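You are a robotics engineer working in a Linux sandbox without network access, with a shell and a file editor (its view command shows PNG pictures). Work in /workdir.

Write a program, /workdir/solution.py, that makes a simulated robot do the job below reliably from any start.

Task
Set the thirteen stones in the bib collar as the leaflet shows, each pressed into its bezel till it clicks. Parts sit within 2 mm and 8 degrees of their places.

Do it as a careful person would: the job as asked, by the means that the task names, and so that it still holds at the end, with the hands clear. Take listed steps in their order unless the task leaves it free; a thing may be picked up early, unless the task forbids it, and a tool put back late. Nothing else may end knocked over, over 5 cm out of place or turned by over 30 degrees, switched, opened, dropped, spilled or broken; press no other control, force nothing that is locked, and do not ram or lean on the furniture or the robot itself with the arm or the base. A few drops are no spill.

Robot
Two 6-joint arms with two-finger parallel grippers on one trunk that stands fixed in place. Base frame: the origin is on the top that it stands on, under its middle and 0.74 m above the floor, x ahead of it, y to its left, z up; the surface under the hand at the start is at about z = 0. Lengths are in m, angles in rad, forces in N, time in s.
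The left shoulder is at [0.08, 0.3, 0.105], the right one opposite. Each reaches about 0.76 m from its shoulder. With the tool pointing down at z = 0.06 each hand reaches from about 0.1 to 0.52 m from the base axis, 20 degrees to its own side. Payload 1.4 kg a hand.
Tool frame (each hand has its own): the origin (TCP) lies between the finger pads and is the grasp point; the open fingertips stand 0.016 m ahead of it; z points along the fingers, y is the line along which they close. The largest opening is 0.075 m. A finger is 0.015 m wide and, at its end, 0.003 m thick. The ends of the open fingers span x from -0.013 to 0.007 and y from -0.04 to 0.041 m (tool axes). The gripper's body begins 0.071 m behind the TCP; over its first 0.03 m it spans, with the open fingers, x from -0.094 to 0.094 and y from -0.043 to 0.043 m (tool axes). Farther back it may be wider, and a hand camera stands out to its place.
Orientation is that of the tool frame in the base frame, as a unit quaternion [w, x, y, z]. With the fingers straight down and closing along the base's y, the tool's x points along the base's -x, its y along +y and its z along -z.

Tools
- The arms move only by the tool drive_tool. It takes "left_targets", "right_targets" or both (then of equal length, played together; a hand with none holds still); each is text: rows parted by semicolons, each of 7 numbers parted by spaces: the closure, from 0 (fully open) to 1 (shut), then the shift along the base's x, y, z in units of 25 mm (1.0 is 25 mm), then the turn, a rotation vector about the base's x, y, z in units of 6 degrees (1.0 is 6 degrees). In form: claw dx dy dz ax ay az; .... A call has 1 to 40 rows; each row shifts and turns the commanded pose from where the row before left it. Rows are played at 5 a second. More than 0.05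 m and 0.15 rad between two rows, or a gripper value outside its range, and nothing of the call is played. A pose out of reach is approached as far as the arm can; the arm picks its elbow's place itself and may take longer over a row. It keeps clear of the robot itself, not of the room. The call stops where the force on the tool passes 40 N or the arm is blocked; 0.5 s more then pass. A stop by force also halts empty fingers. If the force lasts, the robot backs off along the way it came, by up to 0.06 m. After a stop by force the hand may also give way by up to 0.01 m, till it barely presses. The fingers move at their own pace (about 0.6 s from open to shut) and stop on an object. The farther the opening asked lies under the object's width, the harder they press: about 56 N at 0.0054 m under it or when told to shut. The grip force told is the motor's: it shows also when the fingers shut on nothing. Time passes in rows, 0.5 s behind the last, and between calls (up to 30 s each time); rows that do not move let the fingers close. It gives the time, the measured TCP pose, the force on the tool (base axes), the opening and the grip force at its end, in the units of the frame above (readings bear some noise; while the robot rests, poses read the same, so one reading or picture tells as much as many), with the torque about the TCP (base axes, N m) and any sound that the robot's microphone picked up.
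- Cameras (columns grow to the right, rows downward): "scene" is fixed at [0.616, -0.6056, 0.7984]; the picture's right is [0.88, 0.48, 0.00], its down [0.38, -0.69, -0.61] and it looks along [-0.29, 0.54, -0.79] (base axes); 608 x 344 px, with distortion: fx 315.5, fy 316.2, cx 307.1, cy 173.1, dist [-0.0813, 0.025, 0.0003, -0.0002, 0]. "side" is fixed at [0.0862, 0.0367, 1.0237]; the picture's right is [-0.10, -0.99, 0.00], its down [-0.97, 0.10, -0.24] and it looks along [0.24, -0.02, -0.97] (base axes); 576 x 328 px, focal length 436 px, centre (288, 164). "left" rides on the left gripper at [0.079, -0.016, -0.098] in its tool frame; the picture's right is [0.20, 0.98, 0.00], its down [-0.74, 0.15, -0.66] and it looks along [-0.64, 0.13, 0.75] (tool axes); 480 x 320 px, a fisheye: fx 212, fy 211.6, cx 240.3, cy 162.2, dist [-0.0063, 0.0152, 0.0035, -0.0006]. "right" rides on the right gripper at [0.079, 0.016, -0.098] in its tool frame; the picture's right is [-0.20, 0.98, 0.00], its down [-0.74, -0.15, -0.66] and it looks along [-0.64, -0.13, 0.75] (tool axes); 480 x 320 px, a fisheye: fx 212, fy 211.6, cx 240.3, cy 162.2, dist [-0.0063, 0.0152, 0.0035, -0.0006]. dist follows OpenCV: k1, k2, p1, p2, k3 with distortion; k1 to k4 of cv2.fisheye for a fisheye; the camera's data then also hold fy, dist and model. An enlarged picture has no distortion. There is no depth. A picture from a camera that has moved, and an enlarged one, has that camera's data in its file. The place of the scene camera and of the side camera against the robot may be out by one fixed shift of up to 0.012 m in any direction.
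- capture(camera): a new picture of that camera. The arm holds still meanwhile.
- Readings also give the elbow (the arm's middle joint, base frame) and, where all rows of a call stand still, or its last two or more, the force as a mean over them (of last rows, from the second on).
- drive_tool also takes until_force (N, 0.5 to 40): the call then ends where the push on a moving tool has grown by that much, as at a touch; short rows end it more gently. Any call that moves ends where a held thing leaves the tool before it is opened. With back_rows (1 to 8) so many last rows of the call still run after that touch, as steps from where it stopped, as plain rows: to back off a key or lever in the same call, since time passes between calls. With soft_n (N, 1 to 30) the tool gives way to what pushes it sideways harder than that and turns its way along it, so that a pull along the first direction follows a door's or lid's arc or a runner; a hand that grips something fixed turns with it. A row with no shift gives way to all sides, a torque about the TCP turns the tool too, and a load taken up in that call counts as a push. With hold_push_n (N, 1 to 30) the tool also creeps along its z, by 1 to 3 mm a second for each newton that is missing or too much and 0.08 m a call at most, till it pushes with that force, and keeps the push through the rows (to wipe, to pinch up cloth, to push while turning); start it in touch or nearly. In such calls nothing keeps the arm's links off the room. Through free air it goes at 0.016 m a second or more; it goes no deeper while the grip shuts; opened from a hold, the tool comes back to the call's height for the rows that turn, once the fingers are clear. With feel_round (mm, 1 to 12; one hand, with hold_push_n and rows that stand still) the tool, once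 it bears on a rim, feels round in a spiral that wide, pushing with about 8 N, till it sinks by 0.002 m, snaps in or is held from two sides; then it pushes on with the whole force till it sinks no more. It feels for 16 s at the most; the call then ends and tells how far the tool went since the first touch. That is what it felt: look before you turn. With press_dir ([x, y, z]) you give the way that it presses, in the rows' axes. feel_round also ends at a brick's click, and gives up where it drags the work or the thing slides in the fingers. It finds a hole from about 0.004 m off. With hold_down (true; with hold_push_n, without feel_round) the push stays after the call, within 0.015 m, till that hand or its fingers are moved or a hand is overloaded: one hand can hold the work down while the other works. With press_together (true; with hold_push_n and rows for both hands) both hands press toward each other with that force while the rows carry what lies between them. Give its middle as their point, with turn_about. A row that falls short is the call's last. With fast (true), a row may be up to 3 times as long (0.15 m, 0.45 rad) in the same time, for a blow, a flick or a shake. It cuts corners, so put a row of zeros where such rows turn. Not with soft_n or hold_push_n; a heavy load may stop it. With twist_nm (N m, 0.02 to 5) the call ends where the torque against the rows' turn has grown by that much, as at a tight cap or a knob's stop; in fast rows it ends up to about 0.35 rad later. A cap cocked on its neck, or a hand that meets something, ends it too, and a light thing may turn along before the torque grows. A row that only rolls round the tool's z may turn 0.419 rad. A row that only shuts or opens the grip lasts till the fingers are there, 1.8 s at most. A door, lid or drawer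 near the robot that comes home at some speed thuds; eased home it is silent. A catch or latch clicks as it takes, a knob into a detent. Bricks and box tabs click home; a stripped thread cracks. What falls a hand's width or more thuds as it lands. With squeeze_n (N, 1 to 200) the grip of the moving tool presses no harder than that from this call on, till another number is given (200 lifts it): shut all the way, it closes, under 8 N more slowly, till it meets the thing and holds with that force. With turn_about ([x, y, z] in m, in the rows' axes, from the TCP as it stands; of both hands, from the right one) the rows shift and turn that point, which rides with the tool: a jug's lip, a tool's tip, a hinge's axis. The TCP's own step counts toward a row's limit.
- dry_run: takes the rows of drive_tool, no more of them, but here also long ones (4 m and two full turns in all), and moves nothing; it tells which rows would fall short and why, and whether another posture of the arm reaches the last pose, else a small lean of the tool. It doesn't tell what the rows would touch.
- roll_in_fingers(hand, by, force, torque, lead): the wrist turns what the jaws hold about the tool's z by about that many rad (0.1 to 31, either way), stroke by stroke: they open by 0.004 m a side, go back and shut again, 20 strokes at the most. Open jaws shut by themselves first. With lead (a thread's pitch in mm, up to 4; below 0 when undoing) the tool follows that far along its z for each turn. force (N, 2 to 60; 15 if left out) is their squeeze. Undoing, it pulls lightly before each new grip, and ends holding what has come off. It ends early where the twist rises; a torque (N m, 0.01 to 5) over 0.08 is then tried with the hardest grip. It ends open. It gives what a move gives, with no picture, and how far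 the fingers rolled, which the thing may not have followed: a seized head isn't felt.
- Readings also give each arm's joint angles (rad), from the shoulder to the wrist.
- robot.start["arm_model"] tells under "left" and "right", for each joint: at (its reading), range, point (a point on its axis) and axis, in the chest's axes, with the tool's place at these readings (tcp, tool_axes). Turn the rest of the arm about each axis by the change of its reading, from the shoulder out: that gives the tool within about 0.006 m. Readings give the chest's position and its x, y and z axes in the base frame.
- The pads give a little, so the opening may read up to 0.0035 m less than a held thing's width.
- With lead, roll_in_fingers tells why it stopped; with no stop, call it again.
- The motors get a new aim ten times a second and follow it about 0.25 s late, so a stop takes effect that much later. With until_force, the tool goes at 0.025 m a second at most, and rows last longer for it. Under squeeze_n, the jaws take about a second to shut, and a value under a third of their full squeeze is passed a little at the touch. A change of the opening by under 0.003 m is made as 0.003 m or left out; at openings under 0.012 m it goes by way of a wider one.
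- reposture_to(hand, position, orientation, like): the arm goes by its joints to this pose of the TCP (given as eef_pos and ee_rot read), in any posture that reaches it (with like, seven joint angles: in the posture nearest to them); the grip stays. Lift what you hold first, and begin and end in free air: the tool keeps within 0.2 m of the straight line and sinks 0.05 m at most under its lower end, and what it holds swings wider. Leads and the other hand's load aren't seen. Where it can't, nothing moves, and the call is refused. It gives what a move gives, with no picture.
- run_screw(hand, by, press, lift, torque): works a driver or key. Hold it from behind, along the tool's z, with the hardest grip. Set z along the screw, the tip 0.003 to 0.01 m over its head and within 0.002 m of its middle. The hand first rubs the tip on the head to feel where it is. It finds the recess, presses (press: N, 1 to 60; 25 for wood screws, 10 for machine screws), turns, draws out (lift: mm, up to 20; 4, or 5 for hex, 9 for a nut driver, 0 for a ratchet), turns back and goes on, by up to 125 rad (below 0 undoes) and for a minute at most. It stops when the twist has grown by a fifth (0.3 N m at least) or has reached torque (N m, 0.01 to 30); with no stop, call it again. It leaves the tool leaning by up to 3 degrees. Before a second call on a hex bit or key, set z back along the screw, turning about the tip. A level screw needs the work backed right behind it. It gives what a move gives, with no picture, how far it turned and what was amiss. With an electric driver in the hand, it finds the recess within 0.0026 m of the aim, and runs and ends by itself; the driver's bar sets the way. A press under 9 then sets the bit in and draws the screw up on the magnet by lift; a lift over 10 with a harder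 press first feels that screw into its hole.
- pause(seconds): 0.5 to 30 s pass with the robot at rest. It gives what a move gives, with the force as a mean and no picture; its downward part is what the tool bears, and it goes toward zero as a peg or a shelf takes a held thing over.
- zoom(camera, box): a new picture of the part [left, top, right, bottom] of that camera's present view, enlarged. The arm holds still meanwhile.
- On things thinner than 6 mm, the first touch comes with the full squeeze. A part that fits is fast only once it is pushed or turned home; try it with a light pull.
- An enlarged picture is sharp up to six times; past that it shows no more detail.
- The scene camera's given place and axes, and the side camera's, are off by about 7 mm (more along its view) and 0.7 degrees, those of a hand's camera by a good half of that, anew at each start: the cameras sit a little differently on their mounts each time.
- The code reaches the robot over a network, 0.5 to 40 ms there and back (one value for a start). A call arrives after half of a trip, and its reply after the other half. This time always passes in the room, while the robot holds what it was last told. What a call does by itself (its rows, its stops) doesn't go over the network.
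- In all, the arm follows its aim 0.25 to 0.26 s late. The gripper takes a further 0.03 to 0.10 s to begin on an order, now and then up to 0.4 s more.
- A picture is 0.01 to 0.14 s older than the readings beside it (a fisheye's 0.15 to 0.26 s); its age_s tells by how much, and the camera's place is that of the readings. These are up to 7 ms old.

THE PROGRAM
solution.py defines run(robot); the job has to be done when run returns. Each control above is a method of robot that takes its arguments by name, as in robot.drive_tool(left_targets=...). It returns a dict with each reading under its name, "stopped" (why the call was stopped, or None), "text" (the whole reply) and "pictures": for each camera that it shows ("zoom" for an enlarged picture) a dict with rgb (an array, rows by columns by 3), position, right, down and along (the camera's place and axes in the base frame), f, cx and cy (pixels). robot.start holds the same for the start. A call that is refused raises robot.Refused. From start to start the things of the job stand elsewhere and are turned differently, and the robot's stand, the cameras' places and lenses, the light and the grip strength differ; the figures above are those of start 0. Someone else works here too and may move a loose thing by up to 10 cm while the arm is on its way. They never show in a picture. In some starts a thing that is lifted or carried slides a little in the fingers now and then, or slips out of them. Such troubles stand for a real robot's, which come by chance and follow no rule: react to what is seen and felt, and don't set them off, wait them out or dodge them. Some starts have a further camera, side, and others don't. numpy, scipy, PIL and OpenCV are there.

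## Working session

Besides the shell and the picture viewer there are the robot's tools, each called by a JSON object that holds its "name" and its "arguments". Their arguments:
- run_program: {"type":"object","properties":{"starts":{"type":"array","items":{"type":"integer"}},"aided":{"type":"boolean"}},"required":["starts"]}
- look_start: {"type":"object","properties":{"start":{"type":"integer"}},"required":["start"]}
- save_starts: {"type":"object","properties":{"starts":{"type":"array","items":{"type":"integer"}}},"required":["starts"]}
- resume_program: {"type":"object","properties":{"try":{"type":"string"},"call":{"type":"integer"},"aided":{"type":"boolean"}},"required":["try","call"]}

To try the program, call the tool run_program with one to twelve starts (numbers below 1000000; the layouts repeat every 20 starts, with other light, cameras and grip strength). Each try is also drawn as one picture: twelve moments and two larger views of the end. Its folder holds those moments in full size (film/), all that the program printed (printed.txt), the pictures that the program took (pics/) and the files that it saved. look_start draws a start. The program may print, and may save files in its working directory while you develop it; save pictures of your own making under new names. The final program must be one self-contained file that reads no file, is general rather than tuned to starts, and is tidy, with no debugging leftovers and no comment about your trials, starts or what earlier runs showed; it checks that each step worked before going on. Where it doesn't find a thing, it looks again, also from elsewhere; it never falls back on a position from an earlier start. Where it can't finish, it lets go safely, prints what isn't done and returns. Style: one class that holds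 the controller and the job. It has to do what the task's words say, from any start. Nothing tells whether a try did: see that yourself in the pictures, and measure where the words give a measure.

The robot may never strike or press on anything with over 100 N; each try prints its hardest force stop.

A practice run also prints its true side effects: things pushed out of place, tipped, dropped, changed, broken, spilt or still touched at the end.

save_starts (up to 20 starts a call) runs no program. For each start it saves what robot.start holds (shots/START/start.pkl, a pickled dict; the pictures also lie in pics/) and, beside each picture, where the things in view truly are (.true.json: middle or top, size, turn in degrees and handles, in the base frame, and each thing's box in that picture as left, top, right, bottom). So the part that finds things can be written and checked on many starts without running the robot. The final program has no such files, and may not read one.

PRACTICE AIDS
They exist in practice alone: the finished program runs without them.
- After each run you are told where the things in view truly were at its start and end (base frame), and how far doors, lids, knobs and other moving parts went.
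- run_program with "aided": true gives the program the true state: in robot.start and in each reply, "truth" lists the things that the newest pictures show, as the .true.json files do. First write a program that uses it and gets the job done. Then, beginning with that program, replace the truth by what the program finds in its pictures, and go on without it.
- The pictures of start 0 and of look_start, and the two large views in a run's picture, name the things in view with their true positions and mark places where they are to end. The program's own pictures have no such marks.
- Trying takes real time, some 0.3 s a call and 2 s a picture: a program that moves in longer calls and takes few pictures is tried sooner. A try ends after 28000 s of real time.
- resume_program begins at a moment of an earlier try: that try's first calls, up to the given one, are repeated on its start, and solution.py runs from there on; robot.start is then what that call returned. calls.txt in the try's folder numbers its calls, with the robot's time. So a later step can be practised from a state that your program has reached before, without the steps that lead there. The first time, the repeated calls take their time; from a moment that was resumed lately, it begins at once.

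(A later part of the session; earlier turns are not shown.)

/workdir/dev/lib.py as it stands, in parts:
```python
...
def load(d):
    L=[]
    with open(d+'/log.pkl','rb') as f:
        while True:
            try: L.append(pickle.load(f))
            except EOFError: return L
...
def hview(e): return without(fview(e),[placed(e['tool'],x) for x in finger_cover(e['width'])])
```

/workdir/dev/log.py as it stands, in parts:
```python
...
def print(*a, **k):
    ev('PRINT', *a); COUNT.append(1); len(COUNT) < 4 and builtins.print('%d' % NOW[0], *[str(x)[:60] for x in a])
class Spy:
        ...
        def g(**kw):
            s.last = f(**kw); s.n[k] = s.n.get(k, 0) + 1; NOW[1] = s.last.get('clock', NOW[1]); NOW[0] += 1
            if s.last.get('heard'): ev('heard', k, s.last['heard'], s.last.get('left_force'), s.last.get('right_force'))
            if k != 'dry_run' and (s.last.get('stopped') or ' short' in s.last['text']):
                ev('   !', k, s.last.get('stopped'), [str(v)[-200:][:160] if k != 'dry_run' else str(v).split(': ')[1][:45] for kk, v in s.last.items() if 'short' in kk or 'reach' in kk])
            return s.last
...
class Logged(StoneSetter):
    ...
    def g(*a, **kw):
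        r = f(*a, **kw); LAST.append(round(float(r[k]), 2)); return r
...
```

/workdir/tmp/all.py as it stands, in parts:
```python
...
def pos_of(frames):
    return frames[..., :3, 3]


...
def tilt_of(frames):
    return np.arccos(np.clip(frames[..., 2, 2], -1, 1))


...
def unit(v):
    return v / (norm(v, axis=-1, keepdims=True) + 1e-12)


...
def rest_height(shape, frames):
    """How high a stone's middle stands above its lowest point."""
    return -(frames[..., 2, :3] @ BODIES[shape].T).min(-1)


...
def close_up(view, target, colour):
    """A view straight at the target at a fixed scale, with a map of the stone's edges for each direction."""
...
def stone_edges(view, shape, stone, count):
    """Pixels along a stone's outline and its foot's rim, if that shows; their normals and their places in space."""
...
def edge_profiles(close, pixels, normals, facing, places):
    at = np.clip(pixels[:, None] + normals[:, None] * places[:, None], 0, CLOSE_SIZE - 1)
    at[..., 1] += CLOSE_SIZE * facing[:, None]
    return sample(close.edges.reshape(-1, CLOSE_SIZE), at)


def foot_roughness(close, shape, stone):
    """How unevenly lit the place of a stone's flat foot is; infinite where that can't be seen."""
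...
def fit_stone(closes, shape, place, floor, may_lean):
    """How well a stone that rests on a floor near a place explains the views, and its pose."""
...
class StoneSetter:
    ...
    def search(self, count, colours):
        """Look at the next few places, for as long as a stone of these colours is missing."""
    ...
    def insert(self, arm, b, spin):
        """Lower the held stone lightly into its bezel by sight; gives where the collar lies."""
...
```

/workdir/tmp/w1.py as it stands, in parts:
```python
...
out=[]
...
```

```bash
cd /workdir; cat tmp/f1.py; echo -----; cat tmp/f2.py; echo -----; cat tmp/f3.py; echo ----; cat dev/lib.py; cat dev/ed.py; ls runs | tail -40
```

```text
exec(open('/workdir/dev/lib.py').read())
d,c=sys.argv[1],int(sys.argv[2])
L=load('runs/'+d)
E=[e for e in L if c-7<e['call']<=c and e['by'][:3]==['look','close_look','close_look'] and 'inspect' in e['by']]
st=E[0]['stone']; closes=[close_up(hview(e),pos_of(e['stone'].pose),st.colour) for e in E]
print([(e['call'],round(np.degrees(np.arccos(-k.pose[2,2])))) for e,k in zip(E,closes)])
old=refine_stone; R=[]
def refine_stone(*a,**k):
    r=old(*a,**k); R.append(r); print('tilt %.0f'%np.degrees(tilt_of(r[0][-1])),'sup %.2f'%r[1],'z %.1f'%(1e3*(r[0][-1,2,3]-rest_height(st.shape,r[0][-1]))),'rough',[round(float(foot_roughness(k,st.shape,s)),3) for k,s in zip(closes,r[0])]); return r
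w,f=fit_stone(closes,st.shape,pos_of(st.pose),float(sys.argv[3])*MM,True); print(w,np.degrees(tilt_of(f)))
ims=[]
for n,k in enumerate(closes):
    ims.append(u8(k))
    for r in sorted(R,key=lambda r:-r[1])[:2]:
        im=u8(k); px=stone_edges(k,st.shape,r[0][n],72)[0]
        for p in px: cv2.circle(im,(int(p[0]),int(p[1])),1,(255,255,0),-1)
        ims.append(im)
montage(ims,3,330)
-----
exec(open('/workdir/dev/lib.py').read())
import glob,re
cv2.setNumThreads(1)
part=int(sys.argv[1]); out=[]
old=refine_stone; R=[]
def refine_stone(*a,**k):
    r=old(*a,**k); R.append(r); return r
for d in sorted(glob.glob('runs/029_*')+glob.glob('runs/030_*')+glob.glob('runs/023_*'))[part::2]:
    L=load(d)
    for l in open(d+'/events.txt'):
        m=re.search(r'^(\d+) .*inspect \[(.*?)\] tilt (\d+) worth \[(.+?)\] err \[(.*?)\].*truetilt (\d+)',l)
        if not m: continue
        c=int(m[1]); E=[]
        for e in [e for e in L if e['call']<=c][::-1]:
            if e['by'][:4]!=['look','close_look','close_look','inspect']: break
            E.insert(0,e)
        if len(E)<2: continue
        st=E[0]['stone']; closes=[close_up(hview(e),pos_of(e['stone'].pose),st.colour) for e in E]
        z=float(m[2].split()[2]); floor=.019 if z>24 else .012 if z>14 else 0
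        for n in range(2,len(E)+1):
            R.clear(); w,f=fit_stone(closes[:n],st.shape,pos_of(st.pose),floor,False)
            H=[dict(tilt=np.degrees(tilt_of(r[0][-1])),sup=r[1],dz=1e3*(r[0][-1,2,3]-rest_height(st.shape,r[0][-1])-floor),rough=[float(foot_roughness(k,st.shape,s)) for k,s in zip(closes,r[0])]) for r in R]
            out.append(dict(d=d,c=c,n=n,colour=st.colour,true=int(m[6]),off=np.hypot(*np.array(m[5].split(),float)[:2]),old=m[4],w=w,tilt=np.degrees(tilt_of(f)),H=H))
pickle.dump(out,open('tmp/fits%d.pkl'%part,'wb'))
-----
import pickle,numpy as np
F=pickle.load(open('tmp/fits0.pkl','rb'))+pickle.load(open('tmp/fits1.pkl','rb'))
F=[f for f in F if f['off']<35]; print(len(F))
print('wrong:'); 
for f in F:
    if abs(f['tilt']-f['true'])>6: print(f['d'],f['c'],f['n'],f['colour'],f['true'],round(f['tilt']),round(f['w'],2),f['old'])
print('lowest worth',np.sort([f['w'] for f in F])[:10].round(2))
for col in ('teal','red','yellow','blue','white','green','purple'):
  for true in (0,180):
    G=[f for f in F if f['colour']==col and abs(f['true']-true)<4]
    if not G: continue
    ds=np.array([f['H'][0]['sup']-f['H'][1]['sup'] for f in G]); r=np.array([min(f['H'][1]['rough']) for f in G]); rm=np.array([max([x for x in f['H'][1]['rough'] if x<9] or [9]) for f in G])
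    marg=ds-.08*np.clip(np.log2(.022/r),-1,1)
    print(col,true,len(G),'dsup %.2f..%.2f..%.2f'%(ds.min(),np.median(ds),ds.max()),'rough %.3f..%.3f..%.3f'%(r.min(),np.median(r),r.max()),'margin',np.sort(marg*(1 if true==0 else -1))[:3].round(2))
----
import glob as _g, pickle, sys, time, json
_s=''.join(open(_f).read() for _f in sorted(_g.glob('/workdir/src/[1-8]*.py'))); open('/workdir/tmp/all.py','w').write(_s); exec(compile(_s,'/workdir/tmp/all.py','exec'))
np.set_printoptions(precision=3,suppress=True,linewidth=200)
def true_collar(T):
    t=[t for t in T if t['name']=='bib collar'][0]; A=turn_about('z',(t['yaw']+90)*DEG); return pose(A,np.array(t['centre'])*[1,1,0]+A@[.0486,0,0])
def start(s): return pickle.load(open(f'/workdir/shots/{s}/start.pkl','rb'))
def montage(ims,cols,size=None,fn='/workdir/tmp/m.png'):
    if size: ims=[cv2.resize(i,(size,size*i.shape[0]//i.shape[1]),interpolation=cv2.INTER_AREA) for i in ims]
    ims=list(ims)
    while len(ims)%cols: ims.append(ims[0]*0)
    cv2.imwrite(fn,np.vstack([np.hstack(ims[i:i+cols]) for i in range(0,len(ims),cols)])[...,::-1])
def u8(v): return np.nan_to_num(v.rgb).astype(np.uint8).copy()
def poly(im,px,c,closed=True): cv2.polylines(im,[np.round(np.clip(px,-1e4,1e4)*16).astype(np.int32)],closed,c,1,cv2.LINE_AA,4)
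def text(im,t,y=14,s=.5): cv2.putText(im,t,(3,y),0,s,(0,0,0),3); cv2.putText(im,t,(3,y),0,s,(255,255,0),1)
def load(d):
    L=[]
    with open(d+'/log.pkl','rb') as f:
        while True:
            try: L.append(pickle.load(f))
            except EOFError: return L
def fview(e):
    r=e['view'].rgb
    if r.ndim<3: r=cv2.imdecode(r,1)[...,::-1]
    return Record(**{**vars(e['view']),'rgb':r.astype(np.float32)})
def hview(e): return without(fview(e),[placed(e['tool'],x) for x in finger_cover(e['width'])])
def sub(f,a,b):
    f='/workdir/'+f; s=open(f).read(); assert s.count(a)==1,(f,s.count(a),a); open(f,'w').write(s.replace(a,b))
def between(f,a,b,new):
    f='/workdir/'+f; s=open(f).read(); i=s.index(a); j=s.index(b,i) if b else len(s); open(f,'w').write(s[:i]+new+s[j:])
021_start2
021_start5
022_start5
023_start1
023_start13
023_start2
023_start3
023_start4
023_start6
024_start13
025_start13
026_start13
027_start13
028_start13
029_start0
029_start10
029_start11
029_start12
029_start14
029_start16
029_start3
029_start7
030_start21
030_start22
030_start24
030_start25
030_start26
030_start28
030_start29
030_start33
030_start35
030_start37
030_start38
030_start39
031_start0
031_start15
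031_start18
031_start19
031_start5
031_start8
```

```bash
cd /workdir; cat > tmp/f2.py <<'EOF'
exec(open('/workdir/dev/lib.py').read())
import glob,re
cv2.setNumThreads(1)
part=int(sys.argv[1]); out=[]
old=refine_stone; R=[]
def refine_stone(*a,**k):
    r=old(*a,**k); R.append(r); return r
def rim(close,shape,stone):
    pixels, normals, facing, _ = stone_edges(close, shape, stone, 72)
    if len(pixels)==72: return None
    s=edge_profiles(close, pixels, normals, facing, np.arange(-1.5, 2, 0.5)).max(1)
    dist=norm(pixels[72:,None]-pixels[:72],axis=-1).min(1)
    inner=dist>8
    return (float(np.nansum(s[72:][inner])),int(np.isfinite(s[72:][inner]).sum()))
for d in sorted(glob.glob('runs/029_*')+glob.glob('runs/030_*')+glob.glob('runs/023_*')+glob.glob('runs/031_*'))[part::2]:
    L=load(d); k=0
    for l in open(d+'/events.txt'):
        m=re.search(r'^(\d+) .*inspect \[(.*?)\] tilt (\d+) worth \[(.+?)\] err \[(.*?)\].*truetilt (\d+)',l)
        if not m: continue
        k+=1
        if int(m[6])<4 and '031' not in d and k%2: continue
        c=int(m[1]); E=[]
        for e in [e for e in L if e['call']<=c][::-1]:
            if e['by'][:3]!=['look','close_look','close_look'] or e['by'][3] not in ('inspect','measure'): break
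            E.insert(0,e)
        if len(E)<2: continue
        st=E[0]['stone']; closes=[close_up(hview(e),pos_of(e['stone'].pose),st.colour) for e in E]
        z=float(m[2].split()[2]); floor=.019 if z>24 else .012 if z>14 else 0
        for n in range(2,len(E)+1):
            R.clear(); w,f=fit_stone(closes[:n],st.shape,pos_of(st.pose),floor,False)
            H=[dict(tilt=np.degrees(tilt_of(r[0][-1])),axis=r[0][-1][:3,2],sup=r[1],dz=1e3*(r[0][-1,2,3]-rest_height(st.shape,r[0][-1])-floor),rough=[float(foot_roughness(k,st.shape,s)) for k,s in zip(closes,r[0])],
               facing=[float(unit(pos_of(k.pose) - pos_of(s)) @ s[:3, 2]) for k,s in zip(closes,r[0])],rim=[rim(k,st.shape,s) for k,s in zip(closes,r[0])]) for r in R]
            t=min([t for t in E[-1]['truth'] or [] if t['name'].startswith(st.colour+' ') and 'stone' in t['name']] or [None],key=lambda t: 0 if t is None else norm(np.array(t['centre'])-pos_of(st.pose)))
            out.append(dict(d=d,c=c,n=n,colour=st.colour,true=int(m[6]),t=t,off=np.hypot(*np.array(m[5].split(),float)[:2]),old=m[4],w=w,tilt=np.degrees(tilt_of(f)),H=H,floor=floor))
pickle.dump(out,open('tmp/fits%d.pkl'%part,'wb'))
EOF
(OMP_NUM_THREADS=1 python3 tmp/f2.py 0 & OMP_NUM_THREADS=1 python3 tmp/f2.py 1; wait) 2>&1 | tail; python3 - <<'EOF'
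import pickle,numpy as np
F=pickle.load(open('/workdir/tmp/fits0.pkl','rb'))+pickle.load(open('/workdir/tmp/fits1.pkl','rb'))
print(len(F)); print([f['t'] for f in F if 60<f['true']<120][:2])
import collections
print(collections.Counter((f['colour'],round(f['true']/30)*30) for f in F))
EOF
```

```text
550
[{'name': 'purple hexagon stone', 'centre': [0.345, -0.157, 0.022], 'size': [0.022, 0.019, 0.012], 'yaw': -60.0, 'tilt': 90, 'foot_top_z': [0.007, 0.036]}, {'name': 'purple hexagon stone', 'centre': [0.345, -0.157, 0.022], 'size': [0.022, 0.019, 0.012], 'yaw': -60.0, 'tilt': 90, 'foot_top_z': [0.007, 0.036]}]
Counter({('teal', 0): 109, ('white', 0): 70, ('yellow', 0): 55, ('red', 0): 41, ('blue', 0): 40, ('purple', 0): 39, ('yellow', 90): 34, ('yellow', 180): 26, ('green', 0): 24, ('purple', 180): 16, ('blue', 180): 14, ('blue', 90): 14, ('white', 180): 14, ('white', 90): 14, ('purple', 90): 10, ('teal', 90): 8, ('yellow', 120): 8, ('purple', 60): 6, ('teal', 150): 2, ('green', 60): 2, ('teal', 120): 2, ('red', 90): 2})
```

```bash
cd /workdir; cat > tmp/f3.py <<'EOF'
import pickle,numpy as np
F=pickle.load(open('/workdir/tmp/fits0.pkl','rb'))+pickle.load(open('/workdir/tmp/fits1.pkl','rb'))
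F=[f for f in F if f['off']<35]; print(len(F))
def score(f,i,h,mode):
    w=h['sup']; r=min(h['rough']); flat=i<2
    if np.isfinite(r):
        x=np.clip(1.5*np.log2(0.017/r),-1,1)
        if mode['rough']=='all': w+=.09*x
        elif mode['rough']=='flat': w+=.09*x*(flat or x>0)
        elif mode['rough']=='flatonly': w+=.09*x*flat
        elif mode['rough']=='mix': w+=.09*x if flat else .08*np.clip(np.log2(mode['c']/r),-1,1)
    rs=[r for r in h['rim'] if r]
    if rs and sum(r[1] for r in rs)>=mode.get('minn',5):
        s=sum(r[0] for r in rs)/sum(r[1] for r in rs)
        w+=mode['rim']*(s-mode['mid'])
    if not flat: w-=0.03 if h['tilt']>80 or f['floor']>.013 or mode.get('lean') else .1
    w-=.01*(h['dz']/3)**2
    return w
def ev(mode,show=False):
    bad=[];marg=[]
    for f in F:
        s=np.array([score(f,i,h,mode) for i,h in enumerate(f['H'])]); t=np.array([h['tilt'] for h in f['H']])
        k=s.argmax()
        if abs(t[k]-f['true'])>15: bad.append(f)
        ok=abs(t-f['true'])<15
        if ok.any() and (~ok).any(): marg.append(s[ok].max()-s[~ok].max())
    print(mode,len(bad),'small',(np.array(marg)<.03).sum(),(np.array(marg)<.06).sum())
    if show:
        for f in bad: print('  ',f['d'][5:],f['c'],f['n'],f['colour'],f['true'],round(f['H'][np.argmax([score(f,i,h,mode) for i,h in enumerate(f['H'])])]['tilt']))
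if __name__=='__main__':
    ev(dict(rough='all',rim=0,mid=.5),True)
    for rough in ('all','flat','flatonly'):
        for rim,mid in ((0,.5),(.1,.5),(.2,.5),(.2,.6),(.3,.6),(.2,.7)):
            ev(dict(rough=rough,rim=rim,mid=mid))
    for true in (0,90,180):
      for col in ('teal','red','yellow','blue','white','green','purple'):
        G=[f for f in F if f['colour']==col and abs(f['true']-true)<15]
        def rim(h):
            rs=[r for r in h['rim'] if r]; n=sum(r[1] for r in rs)
            return sum(r[0] for r in rs)/n if n>=5 else np.nan
        a=[rim(max([h for h in f['H'] if abs(h['tilt']-true)<15] or [f['H'][0]],key=lambda h:h['sup'])) for f in G]
        b=[rim(max([h for h in f['H'] if abs(h['tilt']-true)>15],key=lambda h:h['sup'])) for f in G]
        if G: print(true,col,len(G),'right',np.nanpercentile(a+[np.nan],[10,50,90]).round(2),'wrong',np.nanpercentile(b+[np.nan],[10,50,90]).round(2))
EOF
python3 tmp/f3.py 2>&1 | grep -v Warn | grep -v "return "
```

```text
521
{'rough': 'all', 'rim': 0, 'mid': 0.5} 1 small 9 22
   031_start8 202 2 teal 0 52
{'rough': 'all', 'rim': 0, 'mid': 0.5} 1 small 9 22
{'rough': 'all', 'rim': 0.1, 'mid': 0.5} 1 small 6 15
{'rough': 'all', 'rim': 0.2, 'mid': 0.5} 1 small 13 25
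{'rough': 'all', 'rim': 0.2, 'mid': 0.6} 3 small 17 38
{'rough': 'all', 'rim': 0.3, 'mid': 0.6} 19 small 32 43
{'rough': 'all', 'rim': 0.2, 'mid': 0.7} 9 small 28 42
{'rough': 'flat', 'rim': 0, 'mid': 0.5} 13 small 26 82
{'rough': 'flat', 'rim': 0.1, 'mid': 0.5} 8 small 19 33
{'rough': 'flat', 'rim': 0.2, 'mid': 0.5} 2 small 20 38
{'rough': 'flat', 'rim': 0.2, 'mid': 0.6} 3 small 20 48
{'rough': 'flat', 'rim': 0.3, 'mid': 0.6} 19 small 32 44
{'rough': 'flat', 'rim': 0.2, 'mid': 0.7} 9 small 29 47
{'rough': 'flatonly', 'rim': 0, 'mid': 0.5} 13 small 26 83
{'rough': 'flatonly', 'rim': 0.1, 'mid': 0.5} 8 small 19 33
{'rough': 'flatonly', 'rim': 0.2, 'mid': 0.5} 2 small 20 38
{'rough': 'flatonly', 'rim': 0.2, 'mid': 0.6} 3 small 20 49
{'rough': 'flatonly', 'rim': 0.3, 'mid': 0.6} 19 small 32 46
{'rough': 'flatonly', 'rim': 0.2, 'mid': 0.7} 9 small 29 51
0 teal 107 right [nan nan nan] wrong [0.12 0.2  0.32]
0 red 34 right [nan nan nan] wrong [0.13 0.22 0.3 ]
0 yellow 43 right [nan nan nan] wrong [0.21 0.32 0.4 ]
0 blue 38 right [nan nan nan] wrong [0.03 0.05 0.1 ]
0 white 63 right [nan nan nan] wrong [0.26 0.32 0.47]
0 green 23 right [nan nan nan] wrong [0.24 0.31 0.42]
0 purple 39 right [nan nan nan] wrong [0.03 0.07 0.1 ]
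90 teal 8 right [0.53 0.54 0.57] wrong [nan nan nan]
90 red 2 right [nan nan nan] wrong [0.08 0.08 0.08]
90 yellow 34 right [0.44 0.52 0.55] wrong [0.15 0.21 0.28]
90 blue 14 right [0.19 0.33 0.35] wrong [0.13 0.16 0.19]
90 white 10 right [0.7  0.75 0.78] wrong [0.19 0.27 0.34]
90 purple 10 right [0.28 0.33 0.38] wrong [0.21 0.25 0.25]
180 yellow 26 right [0.65 0.69 0.71] wrong [nan nan nan]
180 blue 14 right [0.07 0.18 0.29] wrong [nan nan nan]
180 white 14 right [0.7  0.76 0.85] wrong [nan nan nan]
180 purple 16 right [0.09 0.14 0.19] wrong [nan nan nan]
```

```bash
cd /workdir; cat > tmp/f4.py <<'EOF'
exec(open('/workdir/tmp/f3.py').read().split("if __name__")[0])
def rim(h):
    rs=[r for r in h['rim'] if r]; n=sum(r[1] for r in rs)
    return sum(r[0] for r in rs)/n if n>=5 else np.nan
seen=set()
for f in F:
    if 50<f['true']<130 and (f['d'],f['c']) not in seen and f['n']==max(g['n'] for g in F if (g['d'],g['c'])==(f['d'],f['c'])):
        seen.add((f['d'],f['c']))
        H=sorted([h for h in f['H'] if abs(h['tilt']-f['true'])<20],key=lambda h:-h['sup'])
        if not H: print(f['d'][5:],f['c'],f['colour'],'none');continue
        a=H[0]; o=[h for h in H if h['axis']@a['axis']<0]
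        def s(h): return 'sup %.2f rim %.2f r %.3f face %s'%(h['sup'],rim(h),min(h['rough']),np.round(h['facing'],1))
        print(f['d'][5:],f['c'],f['colour'][:3],f['true'],s(a),'|',s(o[0]) if o else '')
EOF
python3 tmp/f4.py
```

```text
521
023_start1 777 pur 90 sup 0.89 rim 0.34 r 0.012 face [-0.5 -0.9 -0.6] | sup 0.84 rim nan r inf face [0.4 0.9 0.6]
023_start2 391 blu 90 sup 0.92 rim 0.26 r 0.010 face [-0.4 -0.9 -0.5] | sup 0.74 rim nan r inf face [0.3 0.8 0.5]
023_start2 529 whi 90 sup 0.82 rim 0.75 r 0.016 face [-0.3 -0.8 -0.7] | sup 0.74 rim nan r inf face [0.3 0.8 0.7]
029_start11 329 tea 90 sup 0.91 rim nan r inf face [0.5 0.9 0.6] | sup 0.91 rim 0.53 r 0.009 face [-0.5 -0.9 -0.6]
029_start11 601 pur 51 sup 0.89 rim nan r inf face [0.8 0.9 0.5] | 
029_start11 617 pur 51 sup 0.89 rim nan r inf face [0.8 0.9 0.5] | 
029_start14 126 tea 90 sup 0.87 rim 0.56 r 0.031 face [-0.  -0.7 -0.6] | sup 0.80 rim nan r inf face [-0.   0.7  0.6]
029_start3 322 blu 90 sup 0.82 rim 0.06 r 0.067 face [ 0.3  0.1 -0.4] | sup 0.62 rim 0.07 r 0.045 face [-0.4 -0.2  0.4]
030_start21 481 pur 90 sup 0.89 rim 0.28 r 0.011 face [-0.4 -0.9 -0.7] | sup 0.83 rim nan r inf face [0.4 0.9 0.7]
030_start26 379 blu 90 sup 0.90 rim 0.39 r 0.010 face [-0.4 -0.8 -0.5] | sup 0.75 rim nan r inf face [0.3 0.8 0.5]
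030_start26 619 pur 90 sup 0.88 rim 0.38 r 0.010 face [-0.4 -0.8 -0.5] | sup 0.76 rim nan r inf face [0.3 0.8 0.4]
031_start0 283 yel 90 sup 0.91 rim nan r inf face [0.4 0.9 0.6] | sup 0.88 rim 0.36 r 0.035 face [-0.4 -0.9 -0.6]
031_start18 521 yel 90 sup 0.91 rim nan r inf face [0.4 0.9 0.6] | sup 0.89 rim 0.38 r 0.044 face [-0.5 -0.9 -0.6]
023_start13 417 blu 90 sup 0.87 rim nan r inf face [ 0.5  0.5 -0.1] | sup 0.68 rim 0.18 r 0.083 face [-0.5 -0.6  0. ]
023_start6 396 blu 90 sup 0.89 rim 0.34 r 0.014 face [-0.5 -0.9 -0.7] | sup 0.83 rim nan r inf face [0.4 0.9 0.6]
023_start6 560 pur 90 sup 0.89 rim 0.29 r 0.009 face [-0.4 -0.9 -0.6] | sup 0.75 rim nan r inf face [0.4 0.9 0.6]
029_start10 431 whi 90 sup 0.73 rim 0.77 r 0.017 face [-0.4 -0.9 -0.4] | sup 0.69 rim nan r inf face [0.4 0.8 0.3]
029_start16 571 pur 90 sup 0.88 rim 0.26 r 0.018 face [-0.4 -0.9 -0.6] | sup 0.80 rim nan r inf face [0.4 0.9 0.6]
030_start22 379 blu 90 sup 0.91 rim 0.34 r 0.018 face [-0.4 -0.9 -0.5] | sup 0.76 rim nan r inf face [0.1 0.7 0.3]
030_start22 516 whi 90 sup 0.81 rim 0.75 r 0.018 face [-0.3 -0.8 -0.6] | sup 0.73 rim nan r inf face [0.3 0.8 0.6]
030_start33 365 blu 90 sup 0.89 rim nan r inf face [0.5 0.8 0.3] | sup 0.73 rim 0.05 r 0.090 face [-0.5 -0.9 -0.4]
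030_start39 438 whi 90 sup 0.81 rim 0.80 r 0.019 face [ 0.2 -0.1 -0.6] | sup 0.64 rim nan r inf face [-0.2  0.1  0.5]
031_start15 241 tea 90 sup 0.90 rim nan r inf face [0.5 0.9 0.4] | sup 0.87 rim 0.25 r 0.030 face [-0.5 -0.9 -0.4]
031_start15 391 yel 111 sup 0.90 rim 0.60 r 0.008 face [-0.7 -0.8 -0.4] | 
031_start15 415 yel 90 sup 0.91 rim 0.53 r 0.019 face [-0.3 -0.8 -0.6] | sup 0.90 rim nan r inf face [0.3 0.8 0.6]
031_start15 463 yel 90 sup 0.92 rim 0.53 r 0.024 face [-0.3 -0.8 -0.6] | sup 0.91 rim nan r inf face [0.3 0.8 0.6]
031_start15 511 yel 90 sup 0.92 rim 0.52 r 0.024 face [-0.3 -0.8 -0.6] | sup 0.91 rim nan r inf face [0.3 0.8 0.6]
031_start15 610 yel 90 sup 0.91 rim 0.54 r 0.020 face [-0.3 -0.8 -0.6] | sup 0.90 rim nan r inf face [0.3 0.8 0.6]
031_start15 658 yel 90 sup 0.91 rim 0.53 r 0.024 face [-0.3 -0.8 -0.6] | sup 0.91 rim nan r inf face [0.3 0.8 0.6]
031_start15 706 yel 90 sup 0.92 rim 0.53 r 0.023 face [-0.3 -0.8 -0.6] | sup 0.91 rim nan r inf face [0.3 0.8 0.6]
031_start15 755 yel 90 sup 0.92 rim 0.52 r 0.020 face [-0.3 -0.8 -0.6] | sup 0.91 rim nan r inf face [0.3 0.8 0.6]
031_start15 803 yel 90 sup 0.92 rim 0.55 r 0.022 face [-0.3 -0.8 -0.6] | sup 0.91 rim nan r inf face [0.3 0.8 0.6]
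031_start15 902 yel 90 sup 0.88 rim 0.54 r 0.027 face [-0.4 -0.8 -0.1] | sup 0.83 rim nan r inf face [0.4 0.8 0.2]
031_start15 950 yel 90 sup 0.91 rim 0.56 r 0.019 face [-0.3 -0.8 -0.6] | sup 0.91 rim nan r inf face [0.3 0.8 0.6]
031_start15 1000 yel 90 sup 0.91 rim 0.55 r 0.026 face [-0.3 -0.8 -0.6] | sup 0.91 rim nan r inf face [0.3 0.8 0.6]
031_start15 1048 yel 90 sup 0.92 rim nan r inf face [0.3 0.8 0.6] | sup 0.91 rim 0.56 r 0.031 face [-0.3 -0.8 -0.6]
031_start15 1096 yel 90 sup 0.91 rim 0.54 r 0.029 face [-0.3 -0.8 -0.6] | sup 0.91 rim nan r inf face [0.3 0.8 0.6]
031_start15 1114 yel 90 sup 0.91 rim 0.54 r 0.030 face [-0.4 -0.8 -0.6] | sup 0.91 rim nan r inf face [0.4 0.8 0.6]
031_start19 360 tea 90 sup 0.92 rim 0.53 r 0.011 face [-0.4 -0.9 -0.6] | sup 0.91 rim nan r inf face [0.4 0.9 0.6]
031_start19 834 whi 90 sup 0.80 rim 0.74 r 0.024 face [ 0.2  0.3 -0.3] | sup 0.64 rim 0.41 r 0.043 face [-0.2 -0.3  0.3]
031_start8 347 yel 90 sup 0.92 rim 0.59 r 0.014 face [-0.4 -0.8 -0.6] | sup 0.91 rim nan r inf face [0.3 0.8 0.6]
031_start8 809 red 90 sup 0.88 rim nan r inf face [-0.1  0.4  0.7] | sup 0.74 rim 0.06 r 0.058 face [ 0.2 -0.2 -0.6]
```

```bash
cd /workdir; cat > tmp/f5.py <<'EOF'
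import pickle,numpy as np
F=pickle.load(open('/workdir/tmp/fits0.pkl','rb'))+pickle.load(open('/workdir/tmp/fits1.pkl','rb'))
F=[f for f in F if f['off']<35]
def rim(h):
    rs=[r for r in h['rim'] if r]; n=sum(r[1] for r in rs)
    return sum(r[0] for r in rs)/n if n>=5 else np.nan
truth={}
for f in F:
    if 70<f['true']<110 and f['n']==max(g['n'] for g in F if (g['d'],g['c'])==(f['d'],f['c'])):
        H=sorted([h for h in f['H'] if abs(h['tilt']-f['true'])<20],key=lambda h:-h['sup'])
        a=H[0]
        if f['colour'] in('teal','yellow','red'):
            a=([h for h in H if rim(h)>.45]+[a])[0]
        truth[f['d'],f['c']]=a['axis']
def score(f,i,h,m):
    w=h['sup']; r=min(h['rough']); flat=i<2
    if np.isfinite(r): w+=m['k']*np.clip(1.5*np.log2((m['cf'] if flat else m['c'])/r),-1,1)
    s=rim(h)
    if np.isfinite(s) and f['colour'] not in ('blue','purple'): w+=np.clip(m['rim']*(s-m['mid']),-m['cap'],m['cap'])
    if not flat: w-=0.03 if h['tilt']>80 or f['floor']>.013 or m.get('lean') else .1
    return w-.01*(h['dz']/3)**2
def ev(m,show=False):
    bad=[];marg=[]
    for f in F:
        s=np.array([score(f,i,h,m) for i,h in enumerate(f['H'])]); t=np.array([h['tilt'] for h in f['H']])
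        ok=abs(t-f['true'])<15
        if (f['d'],f['c']) in truth: ok&=np.array([h['axis']@truth[f['d'],f['c']]>.5 for h in f['H']])
        if not ok[s.argmax()]: bad.append(f)
        if ok.any() and (~ok).any(): marg.append((s[ok].max()-s[~ok].max(),f))
    M=np.array([x[0] for x in marg]); print(m,len(bad),'small',(M<.02).sum(),(M<.04).sum(),(M<.06).sum())
    if show:
        for x,f in sorted(marg,key=lambda x:x[0])[:12]: print('  %.3f'%x,f['d'][5:],f['c'],f['n'],f['colour'],f['true'])
base=dict(k=.09,cf=.017,c=.017,rim=0,mid=.45,cap=.06)
ev(base)
for c in (.017,.022,.026,.03):
    for rm,mid in ((0,.45),(.3,.45),(.5,.45),(.5,.42),(.8,.44)):
        ev({**base,'c':c,'rim':rm,'mid':mid,'cap':.08})
ev({**base,'c':.022,'rim':.8,'mid':.44,'cap':.08},True)
ev({**base,'c':.022,'rim':.8,'mid':.44,'cap':.08,'lean':1},True)
EOF
python3 tmp/f5.py
```

```text
{'k': 0.09, 'cf': 0.017, 'c': 0.017, 'rim': 0, 'mid': 0.45, 'cap': 0.06} 28 small 35 42 59
{'k': 0.09, 'cf': 0.017, 'c': 0.017, 'rim': 0, 'mid': 0.45, 'cap': 0.08} 28 small 35 42 59
{'k': 0.09, 'cf': 0.017, 'c': 0.017, 'rim': 0.3, 'mid': 0.45, 'cap': 0.08} 23 small 35 40 48
{'k': 0.09, 'cf': 0.017, 'c': 0.017, 'rim': 0.5, 'mid': 0.45, 'cap': 0.08} 21 small 29 41 50
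{'k': 0.09, 'cf': 0.017, 'c': 0.017, 'rim': 0.5, 'mid': 0.42, 'cap': 0.08} 20 small 26 37 51
{'k': 0.09, 'cf': 0.017, 'c': 0.017, 'rim': 0.8, 'mid': 0.44, 'cap': 0.08} 15 small 26 33 49
{'k': 0.09, 'cf': 0.017, 'c': 0.022, 'rim': 0, 'mid': 0.45, 'cap': 0.08} 14 small 25 36 54
{'k': 0.09, 'cf': 0.017, 'c': 0.022, 'rim': 0.3, 'mid': 0.45, 'cap': 0.08} 9 small 21 31 43
{'k': 0.09, 'cf': 0.017, 'c': 0.022, 'rim': 0.5, 'mid': 0.45, 'cap': 0.08} 6 small 14 31 42
{'k': 0.09, 'cf': 0.017, 'c': 0.022, 'rim': 0.5, 'mid': 0.42, 'cap': 0.08} 2 small 11 24 40
{'k': 0.09, 'cf': 0.017, 'c': 0.022, 'rim': 0.8, 'mid': 0.44, 'cap': 0.08} 2 small 10 22 39
{'k': 0.09, 'cf': 0.017, 'c': 0.026, 'rim': 0, 'mid': 0.45, 'cap': 0.08} 6 small 14 29 48
{'k': 0.09, 'cf': 0.017, 'c': 0.026, 'rim': 0.3, 'mid': 0.45, 'cap': 0.08} 2 small 10 20 34
{'k': 0.09, 'cf': 0.017, 'c': 0.026, 'rim': 0.5, 'mid': 0.45, 'cap': 0.08} 2 small 6 19 33
{'k': 0.09, 'cf': 0.017, 'c': 0.026, 'rim': 0.5, 'mid': 0.42, 'cap': 0.08} 1 small 6 14 27
{'k': 0.09, 'cf': 0.017, 'c': 0.026, 'rim': 0.8, 'mid': 0.44, 'cap': 0.08} 1 small 6 14 26
{'k': 0.09, 'cf': 0.017, 'c': 0.03, 'rim': 0, 'mid': 0.45, 'cap': 0.08} 3 small 9 22 41
{'k': 0.09, 'cf': 0.017, 'c': 0.03, 'rim': 0.3, 'mid': 0.45, 'cap': 0.08} 2 small 6 14 25
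{'k': 0.09, 'cf': 0.017, 'c': 0.03, 'rim': 0.5, 'mid': 0.45, 'cap': 0.08} 2 small 6 12 24
{'k': 0.09, 'cf': 0.017, 'c': 0.03, 'rim': 0.5, 'mid': 0.42, 'cap': 0.08} 2 small 6 12 21
{'k': 0.09, 'cf': 0.017, 'c': 0.03, 'rim': 0.8, 'mid': 0.44, 'cap': 0.08} 2 small 6 13 21
{'k': 0.09, 'cf': 0.017, 'c': 0.022, 'rim': 0.8, 'mid': 0.44, 'cap': 0.08} 2 small 10 22 39
  -0.028 031_start15 1114 2 yellow 90
  -0.005 031_start8 202 2 teal 0
  0.000 031_start8 202 3 teal 0
  0.010 031_start15 658 2 yellow 90
  0.013 031_start8 347 2 yellow 90
  0.016 029_start16 571 2 purple 90
  0.018 031_start8 611 2 yellow 15
  0.018 031_start15 1048 3 yellow 90
  0.019 029_start11 601 2 purple 51
  0.019 031_start15 1048 2 yellow 90
  0.020 029_start12 505 2 purple 50
  0.021 029_start11 617 2 purple 51
{'k': 0.09, 'cf': 0.017, 'c': 0.022, 'rim': 0.8, 'mid': 0.44, 'cap': 0.08, 'lean': 1} 12 small 22 56 110
  -0.042 031_start0 543 2 white 0
  -0.028 031_start15 1114 2 yellow 90
  -0.018 031_start19 170 3 teal 0
  -0.016 031_start15 1197 2 red 0
  -0.012 031_start19 401 2 teal 0
  -0.012 023_start6 503 2 green 0
  -0.012 031_start5 173 2 teal 0
  -0.011 031_start19 150 2 teal 0
  -0.009 031_start19 170 2 teal 0
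  -0.005 031_start8 202 2 teal 0
  -0.002 023_start6 157 2 teal 0
  -0.001 031_start19 443 2 teal 0
```

```bash
cd /workdir; python3 - <<'EOF'
exec(open('tmp/f5.py').read().split("ev(base)")[0])
m={**base,'c':.028,'rim':.5,'mid':.42,'cap':.08}
ev({**base,'lean':1}); ev(m,True); ev({**m,'lean':1},True)
m['lean']=1
for f in F:
    s=np.array([score(f,i,h,m) for i,h in enumerate(f['H'])]); k=s.argmax(); h=f['H'][k]
    if f['true']<3 and k>0: print(f['d'][5:],f['c'],f['n'],f['colour'],'tilt %.0f sup %.2f vs %.2f dz %.1f vs %.1f'%(h['tilt'],h['sup'],f['H'][0]['sup'],h['dz'],f['H'][0]['dz']),min(h['rough']),rim(h))
EOF
```

```text
{'k': 0.09, 'cf': 0.017, 'c': 0.017, 'rim': 0, 'mid': 0.45, 'cap': 0.06, 'lean': 1} 38 small 48 76 127
{'k': 0.09, 'cf': 0.017, 'c': 0.028, 'rim': 0.5, 'mid': 0.42, 'cap': 0.08} 2 small 5 12 26
  -0.007 029_start11 617 2 purple 51
  -0.005 031_start8 202 2 teal 0
  0.000 031_start8 202 3 teal 0
  0.013 029_start11 601 2 purple 51
  0.018 031_start8 611 2 yellow 15
  0.020 029_start12 505 2 purple 50
  0.024 030_start22 438 2 white 0
  0.025 031_start15 1114 2 yellow 90
  0.025 029_start11 617 3 purple 51
  0.028 031_start0 543 2 white 0
  0.029 031_start15 1155 2 red 0
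  0.030 031_start8 611 3 yellow 15
{'k': 0.09, 'cf': 0.017, 'c': 0.028, 'rim': 0.5, 'mid': 0.42, 'cap': 0.08, 'lean': 1} 11 small 16 45 96
  -0.042 031_start0 543 2 white 0
  -0.018 031_start19 170 3 teal 0
  -0.016 031_start15 1197 2 red 0
  -0.012 031_start19 401 2 teal 0
  -0.012 023_start6 503 2 green 0
  -0.012 031_start5 173 2 teal 0
  -0.011 031_start19 150 2 teal 0
  -0.009 031_start19 170 2 teal 0
  -0.005 031_start8 202 2 teal 0
  -0.002 023_start6 157 2 teal 0
  -0.001 031_start19 443 2 teal 0
  0.000 031_start8 202 3 teal 0
030_start24 253 2 red tilt 14 sup 0.85 vs 0.79 dz -0.0 vs 1.4 inf nan
031_start0 543 2 white tilt 22 sup 0.75 vs 0.69 dz 1.6 vs 3.8 inf nan
031_start18 638 2 red tilt 13 sup 0.79 vs 0.75 dz 2.4 vs 3.1 inf nan
031_start5 173 2 teal tilt 49 sup 0.87 vs 0.85 dz 1.6 vs 4.1 inf nan
023_start6 157 2 teal tilt 18 sup 0.84 vs 0.81 dz -2.2 vs 0.8 inf nan
023_start6 503 2 green tilt 26 sup 0.69 vs 0.66 dz -1.6 vs 3.8 inf nan
030_start25 317 2 blue tilt 4 sup 0.91 vs 0.86 dz -2.4 vs -1.9 inf nan
030_start33 253 2 yellow tilt 11 sup 0.89 vs 0.83 dz 0.9 vs 2.6 inf nan
031_start15 1197 2 red tilt 15 sup 0.77 vs 0.75 dz 2.7 vs 5.4 inf nan
031_start19 150 2 teal tilt 20 sup 0.76 vs 0.74 dz 3.1 vs 4.7 inf nan
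031_start19 170 2 teal tilt 19 sup 0.77 vs 0.74 dz 2.8 vs 4.6 inf nan
031_start19 170 3 teal tilt 18 sup 0.79 vs 0.75 dz 2.0 vs 3.4 inf nan
031_start19 401 2 teal tilt 58 sup 0.81 vs 0.77 dz 1.5 vs 2.8 inf nan
031_start19 443 2 teal tilt 48 sup 0.75 vs 0.74 dz 1.1 vs 4.2 inf nan
031_start8 202 2 teal tilt 52 sup 0.78 vs 0.72 dz -4.2 vs -1.3 inf nan
```

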